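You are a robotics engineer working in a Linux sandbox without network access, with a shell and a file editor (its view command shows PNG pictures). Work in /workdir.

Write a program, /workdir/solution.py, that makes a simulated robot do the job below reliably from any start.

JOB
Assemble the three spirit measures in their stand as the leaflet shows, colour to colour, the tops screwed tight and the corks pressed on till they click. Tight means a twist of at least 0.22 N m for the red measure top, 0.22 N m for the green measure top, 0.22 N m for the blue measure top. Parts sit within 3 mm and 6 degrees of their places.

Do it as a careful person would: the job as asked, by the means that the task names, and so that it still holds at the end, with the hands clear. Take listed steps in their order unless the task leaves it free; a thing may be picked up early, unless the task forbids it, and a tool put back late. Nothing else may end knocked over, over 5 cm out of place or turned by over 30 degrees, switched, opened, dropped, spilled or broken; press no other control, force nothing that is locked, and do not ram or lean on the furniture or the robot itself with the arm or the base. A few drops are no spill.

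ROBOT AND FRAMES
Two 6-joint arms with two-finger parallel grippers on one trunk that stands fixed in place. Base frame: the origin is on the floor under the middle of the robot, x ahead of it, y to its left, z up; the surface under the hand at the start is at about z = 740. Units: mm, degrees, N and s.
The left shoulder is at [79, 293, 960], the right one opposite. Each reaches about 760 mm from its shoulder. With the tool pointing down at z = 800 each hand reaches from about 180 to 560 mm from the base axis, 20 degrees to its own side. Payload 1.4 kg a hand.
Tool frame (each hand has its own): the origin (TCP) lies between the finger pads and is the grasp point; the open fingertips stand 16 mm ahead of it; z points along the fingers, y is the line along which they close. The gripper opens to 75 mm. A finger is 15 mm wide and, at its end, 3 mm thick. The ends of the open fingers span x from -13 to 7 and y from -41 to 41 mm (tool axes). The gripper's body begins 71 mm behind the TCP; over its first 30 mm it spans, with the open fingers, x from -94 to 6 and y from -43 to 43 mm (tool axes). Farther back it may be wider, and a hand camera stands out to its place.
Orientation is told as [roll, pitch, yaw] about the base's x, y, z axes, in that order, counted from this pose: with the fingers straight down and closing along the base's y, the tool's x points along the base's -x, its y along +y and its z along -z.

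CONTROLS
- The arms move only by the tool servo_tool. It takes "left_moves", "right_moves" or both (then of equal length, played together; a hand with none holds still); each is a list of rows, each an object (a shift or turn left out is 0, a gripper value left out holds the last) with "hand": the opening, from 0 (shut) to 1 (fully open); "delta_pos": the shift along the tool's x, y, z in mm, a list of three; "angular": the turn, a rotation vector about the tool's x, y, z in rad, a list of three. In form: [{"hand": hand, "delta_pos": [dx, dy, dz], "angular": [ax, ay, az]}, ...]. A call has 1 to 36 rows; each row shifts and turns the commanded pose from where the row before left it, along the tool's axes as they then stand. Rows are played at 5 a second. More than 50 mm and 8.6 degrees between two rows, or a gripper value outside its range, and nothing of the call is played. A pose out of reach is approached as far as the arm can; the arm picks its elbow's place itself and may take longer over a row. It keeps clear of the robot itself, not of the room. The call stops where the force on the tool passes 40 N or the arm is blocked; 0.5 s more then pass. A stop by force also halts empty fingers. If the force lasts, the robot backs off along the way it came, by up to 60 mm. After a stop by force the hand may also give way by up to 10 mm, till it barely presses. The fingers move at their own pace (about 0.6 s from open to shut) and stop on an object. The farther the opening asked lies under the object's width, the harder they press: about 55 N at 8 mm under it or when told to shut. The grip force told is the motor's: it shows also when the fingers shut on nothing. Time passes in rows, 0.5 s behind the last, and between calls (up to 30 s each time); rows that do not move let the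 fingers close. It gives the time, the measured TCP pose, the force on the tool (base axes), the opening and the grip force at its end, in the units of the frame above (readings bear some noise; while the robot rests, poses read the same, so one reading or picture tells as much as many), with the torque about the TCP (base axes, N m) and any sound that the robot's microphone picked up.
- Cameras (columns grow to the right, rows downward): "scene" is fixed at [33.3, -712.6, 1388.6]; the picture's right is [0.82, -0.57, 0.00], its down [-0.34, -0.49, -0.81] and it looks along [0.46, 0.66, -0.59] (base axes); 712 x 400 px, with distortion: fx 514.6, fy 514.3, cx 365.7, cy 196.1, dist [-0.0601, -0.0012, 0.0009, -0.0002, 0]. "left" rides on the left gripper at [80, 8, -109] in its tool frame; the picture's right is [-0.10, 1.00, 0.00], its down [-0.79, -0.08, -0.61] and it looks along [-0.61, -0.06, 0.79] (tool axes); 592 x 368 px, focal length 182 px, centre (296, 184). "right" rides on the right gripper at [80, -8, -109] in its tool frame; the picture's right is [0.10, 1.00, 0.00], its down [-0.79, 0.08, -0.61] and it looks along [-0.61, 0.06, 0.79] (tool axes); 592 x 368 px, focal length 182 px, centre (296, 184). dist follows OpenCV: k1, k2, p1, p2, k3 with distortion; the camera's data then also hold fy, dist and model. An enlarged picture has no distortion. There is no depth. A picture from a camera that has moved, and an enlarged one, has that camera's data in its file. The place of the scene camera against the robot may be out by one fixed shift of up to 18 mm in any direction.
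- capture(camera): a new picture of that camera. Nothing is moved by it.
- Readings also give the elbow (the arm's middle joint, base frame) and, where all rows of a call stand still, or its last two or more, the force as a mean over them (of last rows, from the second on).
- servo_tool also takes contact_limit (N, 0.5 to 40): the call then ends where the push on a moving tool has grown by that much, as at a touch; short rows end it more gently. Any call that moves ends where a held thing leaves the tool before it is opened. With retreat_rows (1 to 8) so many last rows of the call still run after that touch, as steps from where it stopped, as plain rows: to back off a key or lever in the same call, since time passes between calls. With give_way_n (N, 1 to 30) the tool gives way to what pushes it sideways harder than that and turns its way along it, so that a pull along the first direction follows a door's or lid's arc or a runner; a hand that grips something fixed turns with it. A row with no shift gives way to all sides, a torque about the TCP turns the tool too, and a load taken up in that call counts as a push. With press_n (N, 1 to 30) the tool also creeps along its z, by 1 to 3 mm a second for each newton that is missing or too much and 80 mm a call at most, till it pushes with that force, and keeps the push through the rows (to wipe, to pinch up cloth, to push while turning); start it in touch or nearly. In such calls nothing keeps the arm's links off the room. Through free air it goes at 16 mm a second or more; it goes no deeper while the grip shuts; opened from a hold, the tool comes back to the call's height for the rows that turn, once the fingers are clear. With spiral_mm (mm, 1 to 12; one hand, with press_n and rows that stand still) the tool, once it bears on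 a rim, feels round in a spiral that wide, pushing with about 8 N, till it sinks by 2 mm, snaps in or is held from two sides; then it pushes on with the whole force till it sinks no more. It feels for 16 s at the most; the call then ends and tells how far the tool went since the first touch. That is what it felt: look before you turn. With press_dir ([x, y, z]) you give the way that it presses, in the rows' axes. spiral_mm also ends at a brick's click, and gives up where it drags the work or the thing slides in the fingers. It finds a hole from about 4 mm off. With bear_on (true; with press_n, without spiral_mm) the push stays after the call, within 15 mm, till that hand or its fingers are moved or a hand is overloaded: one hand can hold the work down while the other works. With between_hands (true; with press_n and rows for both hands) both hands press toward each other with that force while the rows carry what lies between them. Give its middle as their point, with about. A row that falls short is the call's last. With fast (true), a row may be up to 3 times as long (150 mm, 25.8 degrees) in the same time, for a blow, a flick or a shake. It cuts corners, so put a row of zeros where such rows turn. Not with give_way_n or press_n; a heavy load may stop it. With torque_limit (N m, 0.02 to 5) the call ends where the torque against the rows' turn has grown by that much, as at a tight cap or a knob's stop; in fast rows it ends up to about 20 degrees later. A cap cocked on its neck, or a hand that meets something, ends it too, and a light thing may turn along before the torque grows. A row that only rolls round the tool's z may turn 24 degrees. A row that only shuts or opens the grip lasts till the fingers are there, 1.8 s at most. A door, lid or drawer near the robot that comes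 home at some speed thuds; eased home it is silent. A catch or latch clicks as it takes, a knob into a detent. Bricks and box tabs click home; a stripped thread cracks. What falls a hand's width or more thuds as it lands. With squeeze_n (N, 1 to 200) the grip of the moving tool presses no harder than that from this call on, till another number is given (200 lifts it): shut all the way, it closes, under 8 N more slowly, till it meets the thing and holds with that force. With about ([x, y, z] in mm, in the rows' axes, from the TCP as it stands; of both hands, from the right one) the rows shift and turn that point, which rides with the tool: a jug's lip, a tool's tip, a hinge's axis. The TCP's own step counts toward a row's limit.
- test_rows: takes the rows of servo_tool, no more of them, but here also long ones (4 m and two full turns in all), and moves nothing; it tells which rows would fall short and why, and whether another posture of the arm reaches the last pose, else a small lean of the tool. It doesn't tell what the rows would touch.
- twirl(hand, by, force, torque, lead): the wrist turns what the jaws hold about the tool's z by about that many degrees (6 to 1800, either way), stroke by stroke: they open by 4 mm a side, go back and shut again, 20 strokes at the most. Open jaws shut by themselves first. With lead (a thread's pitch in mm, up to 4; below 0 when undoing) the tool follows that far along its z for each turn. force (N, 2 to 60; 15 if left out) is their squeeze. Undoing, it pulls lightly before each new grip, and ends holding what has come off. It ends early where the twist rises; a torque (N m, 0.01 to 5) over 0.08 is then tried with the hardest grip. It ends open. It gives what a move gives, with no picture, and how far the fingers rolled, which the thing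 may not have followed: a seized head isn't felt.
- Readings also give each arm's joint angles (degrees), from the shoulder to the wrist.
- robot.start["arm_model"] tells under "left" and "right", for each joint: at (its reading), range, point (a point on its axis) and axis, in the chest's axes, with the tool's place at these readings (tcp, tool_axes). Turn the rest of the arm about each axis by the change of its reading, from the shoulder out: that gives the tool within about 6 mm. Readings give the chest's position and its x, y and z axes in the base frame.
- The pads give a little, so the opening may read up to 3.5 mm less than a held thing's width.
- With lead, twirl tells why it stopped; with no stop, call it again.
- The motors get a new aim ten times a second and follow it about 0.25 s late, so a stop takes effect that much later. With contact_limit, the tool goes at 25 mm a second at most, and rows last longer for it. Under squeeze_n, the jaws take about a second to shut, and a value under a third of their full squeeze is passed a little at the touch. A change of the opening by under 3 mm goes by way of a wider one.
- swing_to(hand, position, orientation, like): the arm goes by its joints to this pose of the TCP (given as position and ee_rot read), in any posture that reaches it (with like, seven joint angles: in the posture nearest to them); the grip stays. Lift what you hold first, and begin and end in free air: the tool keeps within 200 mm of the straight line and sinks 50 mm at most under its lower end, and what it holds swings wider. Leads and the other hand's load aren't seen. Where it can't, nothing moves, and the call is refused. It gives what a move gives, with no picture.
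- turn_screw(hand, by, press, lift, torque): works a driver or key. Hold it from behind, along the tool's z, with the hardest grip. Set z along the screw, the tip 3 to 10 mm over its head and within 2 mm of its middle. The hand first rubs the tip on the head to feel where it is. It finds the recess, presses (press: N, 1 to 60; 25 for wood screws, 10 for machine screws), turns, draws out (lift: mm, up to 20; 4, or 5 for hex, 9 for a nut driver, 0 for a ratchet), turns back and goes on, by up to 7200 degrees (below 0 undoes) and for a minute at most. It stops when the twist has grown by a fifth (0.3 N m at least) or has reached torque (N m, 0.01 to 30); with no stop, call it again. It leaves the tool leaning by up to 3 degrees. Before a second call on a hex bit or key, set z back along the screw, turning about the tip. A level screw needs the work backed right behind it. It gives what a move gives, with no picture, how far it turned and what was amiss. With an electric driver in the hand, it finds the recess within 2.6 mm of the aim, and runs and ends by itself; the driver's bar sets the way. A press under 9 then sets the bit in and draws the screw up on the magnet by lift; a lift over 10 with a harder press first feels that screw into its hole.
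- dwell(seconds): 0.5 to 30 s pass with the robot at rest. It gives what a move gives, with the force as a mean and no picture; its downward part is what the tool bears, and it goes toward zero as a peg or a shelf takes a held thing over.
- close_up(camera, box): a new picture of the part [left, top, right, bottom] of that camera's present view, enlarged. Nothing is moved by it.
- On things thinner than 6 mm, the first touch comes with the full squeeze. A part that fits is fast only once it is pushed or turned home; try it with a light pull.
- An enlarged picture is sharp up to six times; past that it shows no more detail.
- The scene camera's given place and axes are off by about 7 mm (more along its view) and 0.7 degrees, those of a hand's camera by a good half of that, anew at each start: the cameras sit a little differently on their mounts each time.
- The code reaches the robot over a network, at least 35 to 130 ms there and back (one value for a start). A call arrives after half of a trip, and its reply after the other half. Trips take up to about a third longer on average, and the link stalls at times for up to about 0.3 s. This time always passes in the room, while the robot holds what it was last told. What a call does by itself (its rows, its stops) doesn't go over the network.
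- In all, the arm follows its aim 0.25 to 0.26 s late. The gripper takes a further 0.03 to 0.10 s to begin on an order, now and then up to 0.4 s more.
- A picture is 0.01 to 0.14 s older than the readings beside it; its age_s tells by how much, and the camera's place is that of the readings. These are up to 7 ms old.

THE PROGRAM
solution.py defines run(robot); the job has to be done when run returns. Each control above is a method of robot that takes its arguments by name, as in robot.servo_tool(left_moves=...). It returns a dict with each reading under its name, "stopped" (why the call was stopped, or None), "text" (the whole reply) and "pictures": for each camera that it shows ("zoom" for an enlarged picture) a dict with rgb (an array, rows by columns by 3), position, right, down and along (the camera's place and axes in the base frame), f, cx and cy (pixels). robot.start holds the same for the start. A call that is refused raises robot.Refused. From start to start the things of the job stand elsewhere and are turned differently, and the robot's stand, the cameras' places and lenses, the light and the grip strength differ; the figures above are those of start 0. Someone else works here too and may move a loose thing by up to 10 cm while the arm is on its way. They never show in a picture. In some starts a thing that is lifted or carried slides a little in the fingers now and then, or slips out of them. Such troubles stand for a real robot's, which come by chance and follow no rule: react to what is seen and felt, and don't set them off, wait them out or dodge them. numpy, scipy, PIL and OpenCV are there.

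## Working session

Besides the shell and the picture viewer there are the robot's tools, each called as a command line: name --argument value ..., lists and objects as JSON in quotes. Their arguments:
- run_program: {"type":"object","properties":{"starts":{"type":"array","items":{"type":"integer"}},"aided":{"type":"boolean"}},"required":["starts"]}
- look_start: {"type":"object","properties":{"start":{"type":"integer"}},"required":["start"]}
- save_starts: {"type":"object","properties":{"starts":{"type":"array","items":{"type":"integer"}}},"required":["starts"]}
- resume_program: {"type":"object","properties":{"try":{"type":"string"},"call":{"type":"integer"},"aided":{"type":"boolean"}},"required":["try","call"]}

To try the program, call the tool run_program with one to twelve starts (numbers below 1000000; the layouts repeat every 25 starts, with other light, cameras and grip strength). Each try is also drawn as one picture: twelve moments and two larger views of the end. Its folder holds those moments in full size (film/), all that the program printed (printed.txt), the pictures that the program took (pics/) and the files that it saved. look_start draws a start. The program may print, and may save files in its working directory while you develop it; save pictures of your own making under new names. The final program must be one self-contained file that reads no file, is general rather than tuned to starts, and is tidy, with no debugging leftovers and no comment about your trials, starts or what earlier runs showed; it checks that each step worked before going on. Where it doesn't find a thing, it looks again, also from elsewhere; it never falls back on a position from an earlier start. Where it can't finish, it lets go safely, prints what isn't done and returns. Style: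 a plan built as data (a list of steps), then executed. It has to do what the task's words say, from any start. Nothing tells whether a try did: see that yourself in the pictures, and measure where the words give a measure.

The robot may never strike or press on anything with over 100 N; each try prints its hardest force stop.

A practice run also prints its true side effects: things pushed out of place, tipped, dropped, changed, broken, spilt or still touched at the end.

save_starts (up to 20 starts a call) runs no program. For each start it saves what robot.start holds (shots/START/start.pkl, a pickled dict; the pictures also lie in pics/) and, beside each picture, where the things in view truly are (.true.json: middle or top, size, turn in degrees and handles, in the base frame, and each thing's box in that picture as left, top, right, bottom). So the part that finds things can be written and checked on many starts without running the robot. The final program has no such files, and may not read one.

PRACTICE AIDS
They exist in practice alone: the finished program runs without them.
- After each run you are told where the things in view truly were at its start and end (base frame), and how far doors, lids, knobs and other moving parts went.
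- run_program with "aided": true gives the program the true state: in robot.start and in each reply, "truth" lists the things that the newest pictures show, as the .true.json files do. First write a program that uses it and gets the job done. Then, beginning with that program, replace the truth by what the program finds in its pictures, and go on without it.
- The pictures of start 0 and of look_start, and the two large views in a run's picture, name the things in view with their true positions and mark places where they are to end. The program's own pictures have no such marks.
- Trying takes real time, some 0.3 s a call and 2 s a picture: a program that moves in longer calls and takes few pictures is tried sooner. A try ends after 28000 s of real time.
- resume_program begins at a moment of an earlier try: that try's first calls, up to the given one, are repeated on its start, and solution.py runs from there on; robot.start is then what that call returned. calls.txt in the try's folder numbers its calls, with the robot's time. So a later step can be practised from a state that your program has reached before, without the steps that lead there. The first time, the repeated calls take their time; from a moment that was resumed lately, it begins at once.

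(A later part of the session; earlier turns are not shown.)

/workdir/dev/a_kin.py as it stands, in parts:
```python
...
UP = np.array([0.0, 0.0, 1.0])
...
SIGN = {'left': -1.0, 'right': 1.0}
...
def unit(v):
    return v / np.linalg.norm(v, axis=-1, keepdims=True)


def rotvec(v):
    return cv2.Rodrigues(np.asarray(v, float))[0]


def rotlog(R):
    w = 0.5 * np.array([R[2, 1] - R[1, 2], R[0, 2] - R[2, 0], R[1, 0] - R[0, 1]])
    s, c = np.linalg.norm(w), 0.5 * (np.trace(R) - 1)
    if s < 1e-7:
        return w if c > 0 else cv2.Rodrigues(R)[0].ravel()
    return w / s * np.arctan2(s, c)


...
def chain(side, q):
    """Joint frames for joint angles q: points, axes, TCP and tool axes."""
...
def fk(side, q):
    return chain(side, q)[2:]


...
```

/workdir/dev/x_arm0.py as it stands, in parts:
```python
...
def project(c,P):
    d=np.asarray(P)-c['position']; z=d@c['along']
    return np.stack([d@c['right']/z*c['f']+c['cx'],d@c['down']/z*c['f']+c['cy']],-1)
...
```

View /workdir/pics/m.png

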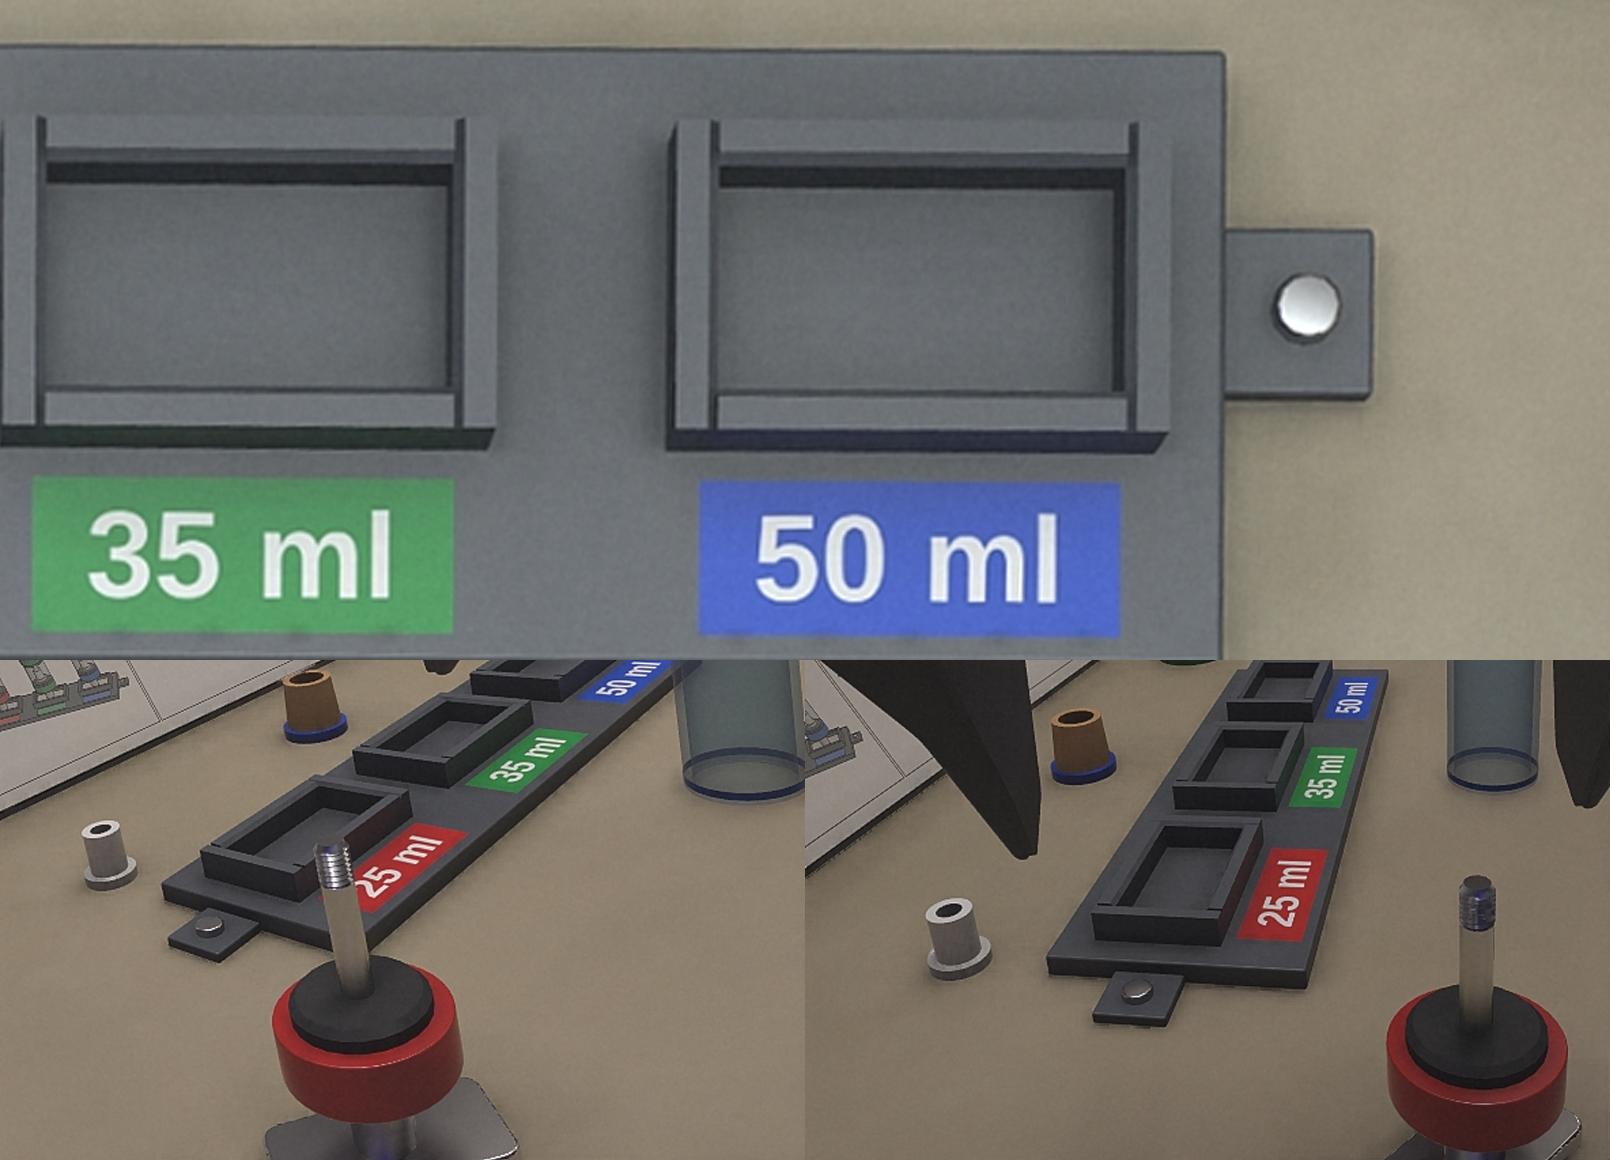

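```bash
cd /workdir; cat > dev/b_vision.py <<'EOF'


# ---------------------------------------------------------------- poses, shapes and edge fitting
class Pose:
    """Axes (columns of R) and origin t of one frame in another."""

    def __init__(self, R=None, t=(0, 0, 0)):
        self.R = np.eye(3) if R is None else np.array(R, float)
        self.t = np.array(t, float)

    def __mul__(self, other):
        return Pose(self.R @ other.R, self.R @ other.t + self.t)

    def __call__(self, points):
        return np.asarray(points, float) @ self.R.T + self.t

    def inv(self):
        return Pose(self.R.T, -self.R.T @ self.t)

    def nudged(self, shift=(0, 0, 0), turn=(0, 0, 0), about=None):
        about = self.t if about is None else about
        D = rotvec(turn)
        return Pose(D @ self.R, D @ (self.t - about) + about + shift)

    @property
    def axis(self):
        return self.R[:, 2]


def box_planes(lo, hi):
    return np.c_[np.vstack([np.eye(3), -np.eye(3)]), np.r_[hi, -np.asarray(lo, float)]]


def outline(x0, x1, y0, y1, z):
    c = [(x0, y0, z), (x1, y0, z), (x1, y1, z), (x0, y1, z)]
    return [(c[i], c[(i + 1) % 4]) for i in range(4)]


class Shape:
    """The edges that a thing shows and the solids that hide them, in the thing's own frame.

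    cones: (r0, z0, r1, z1) solids round the z axis; rings: (r, z) circles; lines: (from, to);
    hulls: convex solids as planes; sides: the cones whose outline counts (all, if left out).
    """

    def __init__(self, cones=(), rings=(), lines=(), hulls=(), sides=None, clear=False):
        self.cones, self.rings, self.lines, self.hulls = list(cones), list(rings), list(lines), list(hulls)
        self.sides = self.cones if sides is None else list(sides)
        self.clear = clear

    def hides(self, points, eye, inset=0.06):
        hidden = np.zeros(len(points), bool)
        d = eye - points
        dz = np.where(np.abs(d[:, 2]) < 1e-9, 1e-9, d[:, 2])
        for r0, z0, r1, z1 in self.cones:
            ta, tb = (z0 + inset - points[:, 2]) / dz, (z1 - inset - points[:, 2]) / dz
            lo, hi = np.maximum(np.minimum(ta, tb), 0), np.minimum(np.maximum(ta, tb), 1)
            k = (r1 - r0) / (z1 - z0)
            r, dr = r0 - inset + k * (points[:, 2] - z0), k * dz
            a = d[:, 0] ** 2 + d[:, 1] ** 2 - dr ** 2
            b = d[:, 0] * points[:, 0] + d[:, 1] * points[:, 1] - r * dr
            c = points[:, 0] ** 2 + points[:, 1] ** 2 - r ** 2
            t = np.stack([lo, hi, np.clip(-b / np.maximum(a, 1e-9), lo, hi)])
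            hidden |= (lo < hi) & ((a * t * t + 2 * b * t + c).min(0) < 0)
        for planes in self.hulls:
            a, b = points @ planes[:, :3].T - planes[:, 3] + inset, d @ planes[:, :3].T
            t = -a / np.where(np.abs(b) < 1e-9, 1e-9, b)
            enter = np.where(b <= -1e-9, t, 0).max(1)
            hidden |= np.maximum(enter, 0) < np.minimum(np.where(b > -1e-9, t, 1).min(1), 1)
        return hidden

    def all_edges(self, eye, counts=None, spacing=1.0):
        """Points on the edges as seen from eye, their tangents and the number of the edge."""
        segments = [np.array(line, float) for line in self.lines]
        toward, far = np.arctan2(eye[1], eye[0]), np.hypot(eye[0], eye[1])
        for r0, z0, r1, z1 in self.sides:
            half = np.arccos(np.clip((r0 + (r1 - r0) * (eye[2] - z0) / (z1 - z0)) / far, -1, 1))
            for a in (toward - half, toward + half):
                segments.append(np.array([[r * np.cos(a), r * np.sin(a), z] for r, z in ((r0, z0), (r1, z1))]))
        if counts is None:
            lengths = [2 * np.pi * r for r, _ in self.rings] + [np.linalg.norm(b - a) for a, b in segments]
            counts = [max(2, int(length / spacing)) for length in lengths]
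        points, tangents = [], []
        for (r, z), n in zip(self.rings, counts):
            a = toward + (np.arange(n) + 0.5) * 2 * np.pi / n
            points.append(np.c_[r * np.cos(a), r * np.sin(a), np.full(n, z)])
            tangents.append(np.c_[-np.sin(a), np.cos(a), np.zeros(n)])
        for (a, b), n in zip(segments, counts[len(self.rings):]):
            points.append(a + (b - a) * ((np.arange(n) + 0.5) / n)[:, None])
            tangents.append(np.tile(unit(b - a), (n, 1)))
        return np.vstack(points), np.vstack(tangents), np.repeat(np.arange(len(counts)), counts)


class View:
    """A picture with its camera's pose (columns: right, down, along) and its edge maps."""

    def __init__(self, rgb, pose, f, cx, cy, screens=()):
        self.rgb, self.pose, self.f, self.centre = rgb, pose, f, np.array([cx, cy]) - 0.5
        self.size = np.array(rgb.shape[1::-1])
        self.screens = list(screens)      # (shape, pose) of the things that may stand in the way
        self._slopes, self._fields = {}, {}

    def project(self, points):
        p = (np.asarray(points, float) - self.pose.t) @ self.pose.R
        return p[..., :2] / np.maximum(p[..., 2:], 1e-3) * self.f + self.centre

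    def ray(self, pixel):
        p = (np.asarray(pixel, float) - self.centre) / self.f
        return np.concatenate([p, np.ones(p.shape[:-1] + (1,))], -1) @ self.pose.R.T

    def on_level(self, pixel, z):
        d = self.ray(pixel)
        return self.pose.t + d * ((z - self.pose.t[2]) / np.minimum(d[..., 2:], -1e-6))

    def inside(self, pixels, border=3):
        return ((pixels > border) & (pixels < self.size - 1 - border)).all(-1)

    def scale(self, point):
        """Pixels to a millimetre at this point."""
        return self.f / max((point - self.pose.t) @ self.pose.axis, 20.0)

    def slopes(self, blur):
        """Colour gradients along x and y, in units of the picture's grain."""
        if blur not in self._slopes:
            image = cv2.GaussianBlur(np.sqrt(self.rgb.astype(np.float32) + 6), (0, 0), blur)
            gx, gy = (cv2.Sobel(image, cv2.CV_32F, i, 1 - i, ksize=3) / 8 for i in (1, 0))
            grain = np.median(np.sqrt((gx[::3, ::3] ** 2 + gy[::3, ::3] ** 2).sum(-1))) + 0.012 / blur
            self._slopes[blur] = gx / grain, gy / grain
        return self._slopes[blur]

    def field(self, blur):
        """Edge directions as doubled angles, of length near 1 on clear edges."""
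        if blur not in self._fields:
            gx, gy = self.slopes(max(0.8, round(0.6 * blur, 1)))
            xx, yy, xy = (gx * gx).sum(-1), (gy * gy).sum(-1), (gx * gy).sum(-1)
            around = cv2.GaussianBlur(xx + yy, (0, 0), 1.5 * blur)
            level = 0.5 * (xx + yy + around) + 8
            self._fields[blur] = cv2.GaussianBlur(np.dstack([(xx - yy) / level, 2 * xy / level]), (0, 0), 0.6 * blur)
        return self._fields[blur]

    def edges(self, shape, pose, pixels_apart=5.0, screened=True):
        """The shape's visible edge points: in its own frame, in the picture, with normals and numbers."""
        eye = pose.inv()(self.pose.t)
        points, tangents, which = shape.all_edges(eye, spacing=pixels_apart / self.scale(pose.t))
        world = pose(points)
        u = self.project(world)
        seen = self.inside(u) & ((world - self.pose.t) @ self.pose.axis > 15)
        if not shape.clear:
            seen &= ~shape.hides(points, eye)
        for other, place in self.screens if screened else ():
            back = place.inv()
            seen &= ~other.hides(back(world), back(self.pose.t), inset=-0.3)
        along = self.project(world + 0.1 * tangents @ pose.R.T) - u
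        length = np.linalg.norm(along, axis=1)
        seen &= length > 0.012 * self.scale(pose.t)
        normals = along[seen][:, ::-1] * [-1, 1] / length[seen, None]
        return points[seen], u[seen], normals, which[seen]

    def nearest_edges(self, u, normals, reach, blur=1.0):
        """For each point the offset along its normal to the likeliest edge, and that edge's weight."""
        steps = np.arange(-np.ceil(reach) - 1, np.ceil(reach) + 1.1, 0.5)
        tangents = normals[:, ::-1] * [1, -1]
        gx, gy = self.slopes(blur)
        across = along = 0
        for aside in (-1.5, 0, 1.5):
            at = (u[:, None] + steps[:, None] * normals[:, None] + aside * tangents[:, None]).astype(np.float32)
            sx, sy = (cv2.remap(g, at, None, cv2.INTER_CUBIC) for g in (gx, gy))
            across = across + (sx * normals[:, :1, None] + sy * normals[:, 1:, None]) / 3
            along = along + (sx * tangents[:, :1, None] + sy * tangents[:, 1:, None]) / 3
        g, off = np.linalg.norm(across, axis=-1), np.linalg.norm(along, axis=-1)
        mid = g[:, 1:-1]
        peak = (mid >= g[:, :-2]) & (mid > g[:, 2:]) & (off[:, 1:-1] < 0.5 * mid + 0.5)
        peak &= mid > 0.35 * ndimage.maximum_filter1d(g, int(12 * blur) | 1, axis=1)[:, 1:-1]
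        clear = peak * mid ** 2 / (mid ** 2 + 12)
        k = (clear * mid ** 0.25 * np.exp(-0.5 * (steps[1:-1] / (0.7 * reach)) ** 2)).argmax(1)
        i = np.arange(len(u))
        a, b, c = g[i, k], g[i, k + 1], g[i, k + 2]
        return steps[k + 1] + 0.25 * (a - c) / np.minimum(a - 2 * b + c, -1e-6) * peak[i, k], clear[i, k]


def sample(image, pixels):
    """The picture's values at the nearest pixels; zero outside it."""
    i = np.rint(pixels).astype(int)
    ok = ((i >= 0) & (i < image.shape[1::-1])).all(-1)
    return image[i[..., 1] * ok, i[..., 0] * ok] * ok[..., None]


def doubled(normals):
    return np.stack([normals[..., 0] ** 2 - normals[..., 1] ** 2, 2 * normals[..., 0] * normals[..., 1]], -1)


def search(view, shape, poses, reach, keep=3):
    """Slides each pose across the view by up to reach mm; returns the best few as (score, pose)."""
    scale = view.scale(poses[0].t)
    blur = float(np.clip(np.round(0.4 * scale * 2) / 2, 1.0, 3.0))
    step = max(1, int(blur))
    field = view.field(blur)
    n = int(reach * scale / step) + 1
    padded = np.pad(field, ((n * step,) * 2, (n * step,) * 2, (0, 0)))
    grid = np.arange(-n, n + 1) * step
    penalty = 0.04 * (grid[:, None] ** 2 + grid ** 2) / (n * step) ** 2
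    found = []
    for pose in poses:
        _, u, normals, _ = view.edges(shape, pose, 3.0 * blur)
        if len(u) < 8:
            continue
        total = 0
        for (x, y), (c, s) in zip(np.rint(u).astype(int), doubled(normals).astype(np.float32)):
            patch = padded[y:y + 2 * n * step + 1:step, x:x + 2 * n * step + 1:step]
            total = total + patch[..., 0] * c + patch[..., 1] * s
        total = total / len(u) - penalty
        peaks = np.argwhere(total == ndimage.maximum_filter(total, 5))
        for j, i in peaks[np.argsort(-total[tuple(peaks.T)])[:keep]]:
            shift = view.pose.R[:, :2] @ [grid[i], grid[j]] / view.scale(pose.t)
            found.append((float(total[j, i]), pose.nudged(shift)))
    return sorted(found, key=lambda pair: -pair[0])[:keep]


class Fit:
    """A fitted pose, the share of its edges that the pictures bear out, and the doubt left (mm, rad)."""

    def __init__(self, pose, support, count, covariance):
        self.pose, self.support, self.count, self.covariance = pose, support, count, covariance

    @property
    def doubt(self):
        return float(np.sqrt(np.trace(self.covariance[:3, :3])))


def refine(views, shape, pose, prior, spread, reaches=(6, 4, 3, 2, 1.5, 1.5)):
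    """Moves the pose till the shape's edges lie on those of the pictures.

    prior is the pose expected, and spread how far it may be out: three shifts (mm), three turns (degrees).
    """
    stiffness = np.diag(1 / (np.asarray(spread, float) * ([1] * 3 + [np.pi / 180] * 3)) ** 2)
    for reach in reaches:
        rows, gaps, weights = [], [], []
        for view in views:
            points, u, normals, _ = view.edges(shape, pose)
            if len(u) == 0:
                continue
            gap, weight = view.nearest_edges(u, normals, reach, 1.6 if reach > 3.5 else 1.0)
            world = pose(points)
            p = (world - view.pose.t) @ view.pose.R
            slope = np.c_[normals, -(normals * p[:, :2]).sum(1) / p[:, 2]] * view.f / p[:, 2:] @ view.pose.R.T
            rows.append(np.c_[slope, np.cross(world - pose.t, slope)])
            gaps.append(gap)
            weights.append(weight)
        if sum(map(len, gaps)) < 8:
            return Fit(pose, 0.0, 0, np.linalg.inv(stiffness))
        J, gap, weight = np.vstack(rows), np.concatenate(gaps), np.concatenate(weights)
        drift = np.r_[prior.t - pose.t, rotlog(prior.R @ pose.R.T)]
        step = np.zeros(6)
        for width in (reach, 0.6 * reach, 0.4 * reach, 0.4 * reach):
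            w = weight / (1 + ((gap - J @ step) / width) ** 2) ** 2 / (0.7 * reach) ** 2
            information = J.T @ (J * w[:, None]) + stiffness
            step = np.linalg.solve(information, J.T @ (w * gap) + stiffness @ drift)
        pose = pose.nudged(step[:3], step[3:])
    support = float(np.mean(weight * np.exp(-0.5 * ((gap - J @ step) / 0.8) ** 2)))
    return Fit(pose, support, len(gap), np.linalg.inv(information))


def locate(views, shape, prior, spread, reach, variants=None):
    """Finds the shape within reach mm of the prior pose, and fits it."""
    toward = unit(prior.t - views[0].pose.t)
    depth = min(reach, 0.06 * np.linalg.norm(prior.t - views[0].pose.t))
    poses = [pose.nudged(toward * depth * k) for pose in variants or [prior] for k in (0, -0.5, 0.5)]
    starts = [pose for _, pose in search(views[0], shape, poses, reach)] or [prior]
    fits = [refine(views, shape, pose, Pose(pose.R, prior.t), spread) for pose in starts]
    return max(fits, key=lambda fit: fit.support)
EOF
cat > dev/tools.py <<'EOF'
import sys,pickle,json,glob,os,time
import numpy as np, cv2
np.set_printoptions(precision=2,suppress=True,linewidth=170)
def load(*names):
    g={}
    src=''.join(open(f'/workdir/dev/{n}.py').read() for n in names)
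    open('/tmp/_joined.py','w').write(src)
    exec(compile(src,'/tmp/_joined.py','exec'),g)
    return g
def draw(view,items,scale=1.0,flip=True,text=''):
    im=np.ascontiguousarray(view.rgb[:,:,::-1]); im=np.clip(im*(1.0 if im.mean()>110 else 110/im.mean()),0,255).astype('u1')
    im=cv2.resize(im,None,fx=scale,fy=scale,interpolation=cv2.INTER_CUBIC if scale>1 else cv2.INTER_AREA)
    for shape,pose in items:
        P,u,n,w=view.edges(shape,pose,4/scale)
        if not len(u): continue
        g,wt=view.nearest_edges(u,n,2)
        for p,gg,ww in zip(u,g,wt):
            c=(0,255,0) if abs(gg)<0.9 and ww>0.3 else (0,0,255)
            x,y=np.rint((p+0.5)*scale-0.5).astype(int); im[max(y,0):y+1,max(x,0):x+1]=c
            if scale<=1.5: im[y:y+2,x:x+1]=c
            else: im[y:y+2,x:x+2]=c
    if flip: im=np.ascontiguousarray(im[::-1,::-1])
    cv2.putText(im,text,(3,12),0,0.42,(0,255,255),1)
    return im
def mont(ims,cols,fn='/workdir/pics/m.png'):
    H=max(i.shape[0] for i in ims); W=max(i.shape[1] for i in ims)
    ims=[cv2.copyMakeBorder(i,0,H-i.shape[0],0,W-i.shape[1],0) for i in ims]
    while len(ims)%cols: ims.append(ims[0]*0)
    cv2.imwrite(fn,np.vstack([np.hstack(ims[i:i+cols]) for i in range(0,len(ims),cols)]))
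def mkview(g,c):
    R=np.array([c['right'],c['down'],c['along']],float).T; U,_,V=np.linalg.svd(R)
    return g['View'](c['rgb'],g['Pose'](U@V,c['position']),c['f'],c['cx'],c['cy'])
def readpic(fn):
    c=json.load(open(fn[:-4]+'.json')); c['rgb']=cv2.imread(fn)[:,:,::-1].copy(); return c
def fitdims(g,make,D,free,obs,rounds=5,verbose=True):
    """obs: list of [view,pose,extra]; make(D,extra)->Shape. Refines the free dimensions and the poses."""
    for it in range(rounds):
        reach=[3,2.5,2,1.5,1.5,1.5,1.5,1.5][it]
        H=np.zeros((len(free),)*2); b=np.zeros(len(free)); sup=[]
        for o in obs:
            v,pose,ex=o; sh=make(D,ex)
            F=g['refine']([v],sh,pose,pose,[20]*3+[10]*3,reaches=(reach,reach)); o[1]=pose=F.pose; sup.append(F.support)
            P,u,n,w=v.edges(sh,pose)
            if len(u)<10: continue
            gap,wt=v.nearest_edges(u,n,reach); wt=wt/(1+(gap/(0.5*reach))**2)**2
            eye=pose.inv()(v.pose.t); A,_,wh=sh.all_edges(eye,spacing=5/v.scale(pose.t)); cnt=np.bincount(wh).tolist()
            from scipy.spatial import cKDTree
            idx=cKDTree(A).query(P)[1]
            W=pose(P); p=(W-v.pose.t)@v.pose.R
            sl=np.c_[n,-(n*p[:,:2]).sum(1)/p[:,2]]*v.f/p[:,2:]@v.pose.R.T
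            Jp=np.c_[sl,np.cross(W-pose.t,sl)]
            Jd=[]
            for k in free:
                E=dict(D);E[k]+=0.01
                Jd.append((((make(E,ex).all_edges(eye,cnt)[0]-A)[idx]@pose.R.T)*sl).sum(1)/0.01)
            Jd=np.array(Jd).T
            Hpp=Jp.T@(Jp*wt[:,None])+np.diag([1e-3]*3+[1]*3); Hpd=Jp.T@(Jd*wt[:,None]); S=np.linalg.solve(Hpp,Hpd)
            H+=Jd.T@(Jd*wt[:,None])-Hpd.T@S; b+=Jd.T@(wt*gap)-S.T@(Jp.T@(wt*gap))
        H+=np.eye(len(free))*2; st=np.linalg.solve(H,b)
        for k,s in zip(free,st): D[k]+=float(s)
    if verbose: print('support',np.round(np.mean(sup),3),{k:f'{D[k]:.2f}~{s:.2f}' for k,s in zip(free,np.sqrt(np.diag(np.linalg.inv(H))))})
    return D
EOF
cat > an5.py <<'EOF'
import sys; sys.path.insert(0,'/workdir/dev')
from tools import *
g=load('a_kin','b_vision'); globals().update(g)
D=dict(pitch=95.,lx0=-48.,lx1=-26.,ly=30.,x0=-53.,x1=35.,py=140.,t=6.,ix=16.,iy=29.,ox=22.,oy=35.,h=16.,c=1.2,cz=1.5,z0=0.)
def make(D,ex=None):
    d=type('d',(),D); lines=outline(d.x0,d.x1,-d.py,d.py,6)+outline(d.x0,d.x1,-d.py,d.py,d.z0); hulls=[box_planes([d.x0,-d.py,d.z0],[d.x1,d.py,6])]
    for y in (-d.pitch,0,d.pitch):
        lines+=outline(d.lx0,d.lx1,y-d.ly,y+d.ly,d.t)+outline(-d.ox,d.ox,y-d.oy,y+d.oy,d.h)+outline(-d.ox,d.ox,y-d.oy,y+d.oy,6)+outline(-d.ix,d.ix,y-d.iy,y+d.iy,6)+outline(-d.ix-d.c,d.ix+d.c,y-d.iy-d.c,y+d.iy+d.c,d.h)
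        hulls+=[box_planes([-d.ox,y-d.oy,6],[-d.ix-d.c,y+d.oy,d.h]),box_planes([d.ix+d.c,y-d.oy,6],[d.ox,y+d.oy,d.h]),box_planes([-d.ox,y-d.oy,6],[d.ox,y-d.iy-d.c,d.h]),box_planes([-d.ox,y+d.iy+d.c,6],[d.ox,y+d.oy,d.h])]
    return Shape(lines=lines,hulls=hulls)
if __name__=='__main__' or 1:
    obs=[];ims=[]
    for run,P0 in (('006_start3',[563,-135,740]),('006_start13',[555,-120,740])):
        log=pickle.load(open(f'runs/{run}/log.pkl','rb'))
        sh=make(D); pr=Pose(None,P0)
        F=locate([mkview(g,log[1][1])],sh,pr,[30]*3+[2]*3,30); print(F.pose.t,F.support); 
        v=mkview(g,log[1][1]); pr=Pose(None,v.on_level(v.project(F.pose.t),740))
        t0=time.time()
        for l in log:
            if l[0]=='grip' or l[1] is None: continue
            v=mkview(g,l[1]); 
            var=[pr.nudged(turn=v.pose.axis*np.radians(a)) for a in (-4,-2,0,2,4)]
            F=locate([v],sh,pr,[30]*3+[5]*3,35,var)
            obs.append([v,F.pose,(run,l[0],l[2:] ,F.support)])
        print(time.time()-t0,np.array([o[2][3] for o in obs if o[2][0]==run]))
    good=[o for o in obs if o[2][3]>0.33]
    fitdims(g,make,D,[k for k in D if k not in('pitch','cz')],good,7)
    pickle.dump([(o[0].pose.R,o[0].pose.t,o[1].R,o[1].t,o[2],refine([o[0]],make(D),o[1],o[1],[9]*6,(1.5,)).support) for o in good],open('cal.pkl','wb'))
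    mont([draw(o[0],[(make(D),o[1])],1.3) for o in good[1::25][:4]],2)
EOF
python3 an5.py
```

```text
[ 562.36 -134.65  742.89] 0.6039214935111582
40.19367861747742 [0.62 0.6  0.6  0.28 0.29 0.3  0.33 0.42 0.31 0.24 0.26 0.29 0.22 0.23 0.37 0.28 0.23 0.33 0.34 0.33 0.37 0.24 0.29 0.2  0.31 0.37 0.3  0.26 0.35 0.3  0.35 0.33 0.23
 0.67 0.65 0.7  0.61 0.66 0.7  0.65 0.6  0.63 0.61 0.59 0.71 0.71 0.67 0.68 0.59 0.64 0.71 0.71 0.66 0.69 0.62 0.73 0.46 0.6  0.68 0.64 0.69 0.64 0.73]
[ 556.25 -121.21  747.03] 0.6586240856759197
39.345688343048096 [0.64 0.66 0.7  0.54 0.39 0.6  0.63 0.71 0.69 0.57 0.44 0.32 0.66 0.55 0.61 0.41 0.62 0.32 0.5  0.54 0.49 0.65 0.5  0.59 0.62 0.69 0.52 0.7  0.52 0.49 0.67 0.64 0.65
 0.59 0.66 0.66 0.67 0.65 0.57 0.7  0.6  0.65 0.68 0.65 0.58 0.6  0.63 0.58 0.69 0.64 0.64 0.49 0.56 0.64 0.67 0.7  0.62 0.65 0.6  0.68 0.59 0.63 0.65]
support 0.717 {'lx0': '-48.05~0.02', 'lx1': '-25.95~0.02', 'ly': '30.09~0.01', 'x0': '-51.93~0.02', 'x1': '35.23~0.02', 'py': '139.86~0.02', 't': '6.50~0.02', 'ix': '15.72~0.02', 'iy': '28.79~0.02', 'ox': '21.76~0.01', 'oy': '34.83~0.01', 'h': '17.00~0.01', 'c': '1.44~0.02', 'z0': '-1.06~0.02'}
```

View /workdir/pics/m.png

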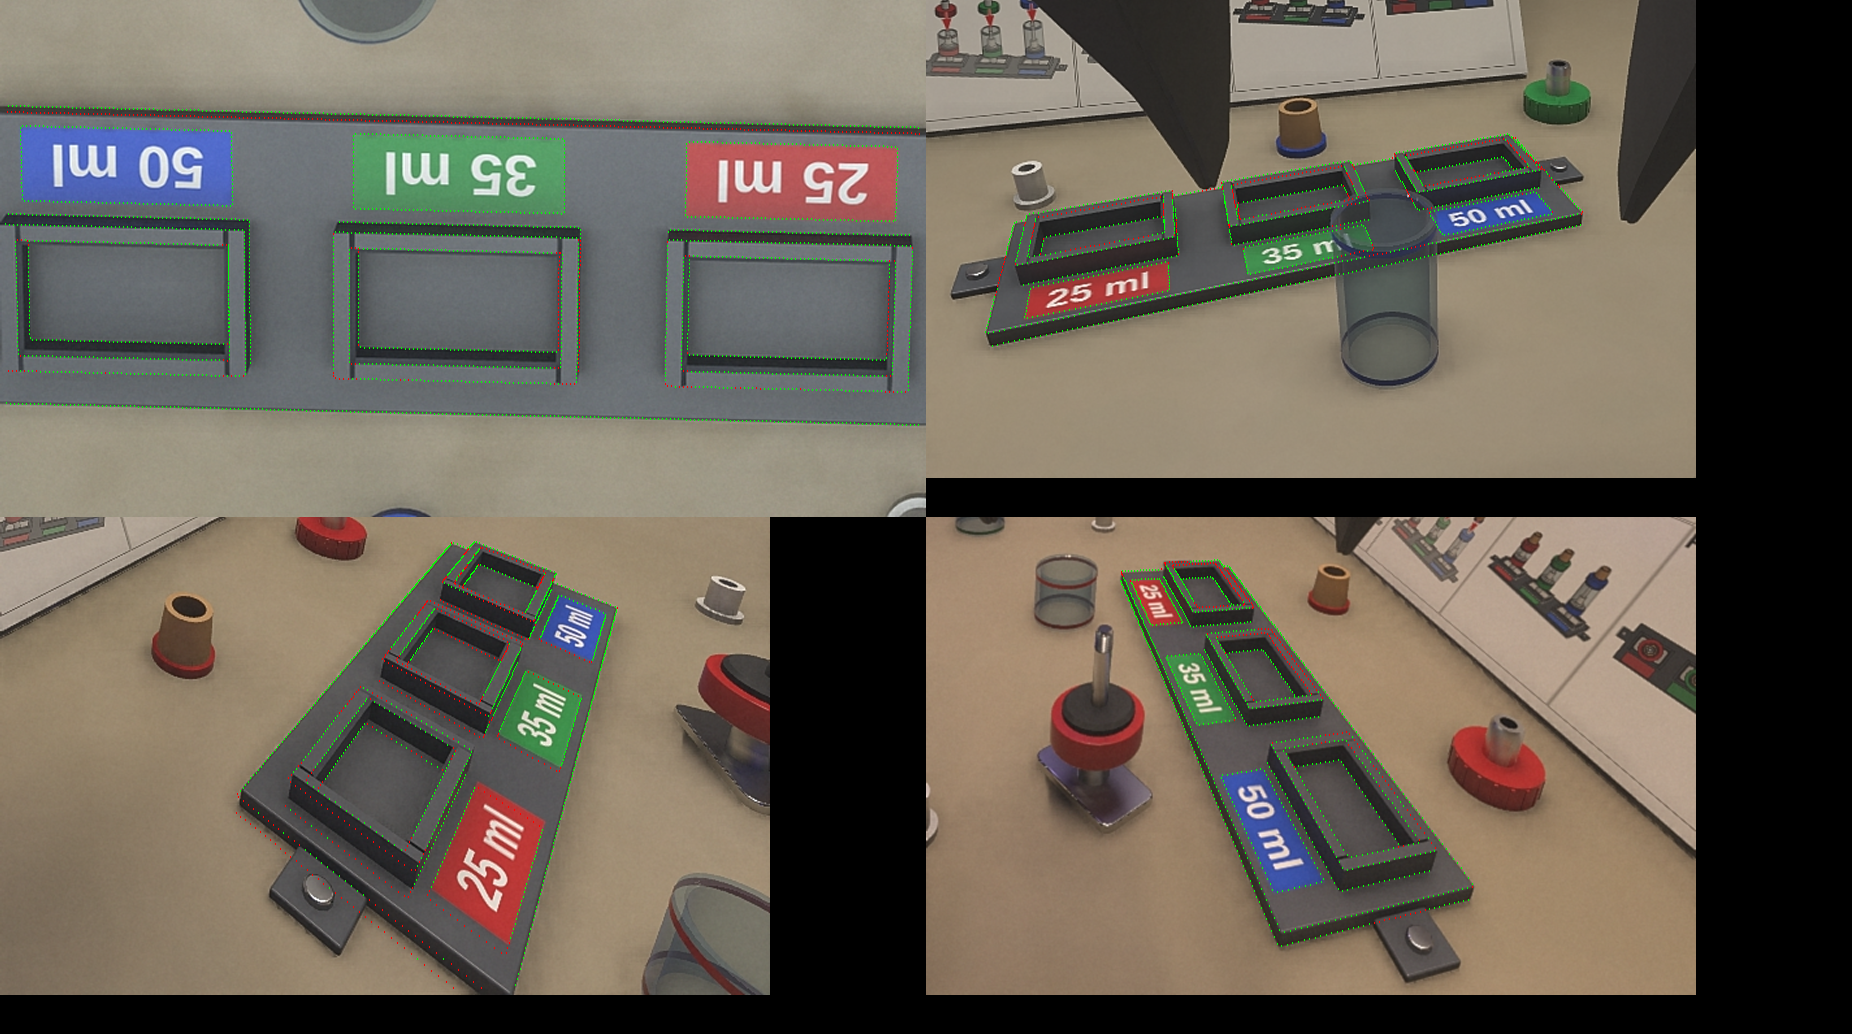

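```bash
cd /workdir; cat > an6.py <<'EOF'
import sys; sys.path.insert(0,'/workdir/dev')
from tools import *
g=load('a_kin','b_vision'); globals().update(g)
C=pickle.load(open('cal.pkl','rb'))
def mount(side):
    s=SIGN[side]; right=unit(np.array([0.0972*s,0.9953,0.0])); along=np.array([-0.6087,0.0594*s,0.791]); along=unit(along-right*(along@right))
    return Pose(np.c_[right,np.cross(along,right),along],[80,-8*s,-109.6])
for run,P0 in (('006_start3',[563,-135,740]),('006_start13',[555,-120,740])):
  for side in SIGN:
    O=[c for c in C if c[4][0]==run and c[4][1]==side and c[5]>0.62]
    print(run,side,len(O))
    if len(O)<8: continue
    Q=np.array([c[4][2][0] for c in O]); CM=np.array([c[4][2][1] for c in O])
    cam=[Pose(c[2],c[3]).inv()*Pose(c[0],c[1]) for c in O]  # camera in stand
    def grav(q):
        P,A,tcp,R=chain(side,q)
        ms=[(1.2,(P[1]+P[2])/2,2),(1.0,(P[2]+P[3])/2,3),(0.4,P[3],3),(0.4,P[4],4),(0.7,P[4]+R[:,2]*70,6)]
        return np.array([sum(m*9.81*np.cross(c-P[j],-UP)@A[j]/1000 for m,c,n in ms if j<n) for j in range(6)])
    G=np.array([grav(q) for q in Q]); S=np.sign(CM-Q)
    def res(x,use):
        out=[]
        st=Pose(rotvec(x[3:6]*[use>=5,use>=5,1]*np.pi/180),P0+x[:3]); M=Pose(rotvec(x[9:12]*np.pi/180),x[6:9])*mount(side)
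        for q,c,gq,s in zip(Q,cam,G,S):
            dq=x[12:18]*(use>=1)+x[18:24]*gq*(use>=2)+x[24:30]*s*(use>=3)+x[30:36]*(q-Q.mean(0))*(use>=4)
            p,R=fk(side,q+np.radians(dq)); T=Pose(R,p); U=st*c*M.inv()
            out.append(np.r_[U.t-T.t,np.degrees(rotlog(U.R@T.R.T))*4])
        return np.r_[np.ravel(out),x[6:9]/8,x[9:12]/3,x[12:]/10,x[:6]/30]
    for use in range(6):
        r=least_squares(res,np.zeros(36),args=(use,),loss='soft_l1'); e=r.fun[:6*len(O)].reshape(-1,6)/[1,1,1,4,4,4]
        print(use,'rms',np.sqrt((e**2).mean(0)))
        if use in(1,3): print('   stand',r.x[:6],'mount',r.x[6:12],'\n   off',r.x[12:18],'grav',r.x[18:24],'play',r.x[24:30])
EOF
python3 an6.py
```

```text
006_start3 left 1
006_start3 right 29
0 rms [1.49 2.12 2.08 1.56 1.06 0.25]
1 rms [0.61 0.82 0.72 0.13 0.17 0.12]
   stand [-21.65  -5.19   0.74   0.    -0.    -0.16] mount [ 0.9  -0.69 -0.01 -0.27 -0.12  0.34] 
   off [0.23 0.02 0.62 1.62 1.13 2.45] grav [0. 0. 0. 0. 0. 0.] play [0. 0. 0. 0. 0. 0.]
2 rms [0.49 0.79 0.64 0.13 0.1  0.12]
3 rms [0.42 0.57 0.37 0.11 0.12 0.11]
   stand [-21.6   -5.84   3.7    0.     0.    -0.25] mount [ 1.48 -0.75 -0.3  -0.26 -0.21  0.33] 
   off [ 0.16 -0.5   1.2   2.07  1.13  2.48] grav [ 0.    0.06 -0.23  0.66 -0.03 -0.  ] play [-0.15 -0.1  -0.05 -0.04 -0.09 -0.05]
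4 rms [0.43 0.52 0.34 0.1  0.09 0.1 ]
5 rms [0.4  0.53 0.34 0.07 0.09 0.09]
006_start13 left 19
0 rms [1.2  2.86 2.51 1.87 0.36 0.38]
1 rms [0.81 1.3  0.8  0.12 0.11 0.21]
   stand [-0.97 -0.2   1.07  0.   -0.    2.41] mount [-4.56  1.53  3.87 -0.33 -0.27 -0.01] 
   off [3.07 0.39 0.34 3.03 1.58 0.89] grav [0. 0. 0. 0. 0. 0.] play [0. 0. 0. 0. 0. 0.]
2 rms [0.77 1.14 0.79 0.11 0.08 0.2 ]
3 rms [0.59 0.59 0.64 0.07 0.06 0.06]
   stand [-2.51 -0.27  5.53  0.    0.    2.3 ] mount [-5.23  2.08  3.57 -0.36 -0.37 -0.14] 
   off [ 3.02 -0.84  0.81  3.6   1.64  1.06] grav [ 0.    0.08 -0.13  0.41  0.58  0.  ] play [-0.17 -0.1  -0.06 -0.03 -0.11 -0.09]
4 rms [0.53 0.48 0.64 0.07 0.07 0.06]
5 rms [0.48 0.51 0.43 0.07 0.06 0.05]
006_start13 right 28
0 rms [0.93 1.48 0.84 0.54 0.86 0.25]
1 rms [0.68 1.31 0.78 0.14 0.16 0.15]
   stand [ -9.59 -12.86  -0.22  -0.    -0.     0.88] mount [-1.66 -2.47  0.59  0.28 -0.04  0.36] 
   off [ 1.25  0.2   0.55 -0.04  1.13 -0.61] grav [0. 0. 0. 0. 0. 0.] play [0. 0. 0. 0. 0. 0.]
2 rms [0.5  1.34 0.73 0.13 0.12 0.15]
3 rms [0.4  1.16 0.57 0.11 0.12 0.11]
   stand [-11.1   -8.62   2.44   0.    -0.     1.4 ] mount [-0.63 -2.45  0.76  0.29 -0.04  0.3 ] 
   off [ 1.77 -0.28  0.79  0.42  1.12 -0.56] grav [ 0.    0.05 -0.18  0.61 -0.62 -0.  ] play [-0.15 -0.08 -0.02 -0.02 -0.13 -0.07]
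4 rms [0.38 1.18 0.54 0.1  0.11 0.1 ]
5 rms [0.35 1.17 0.38 0.08 0.11 0.09]
```

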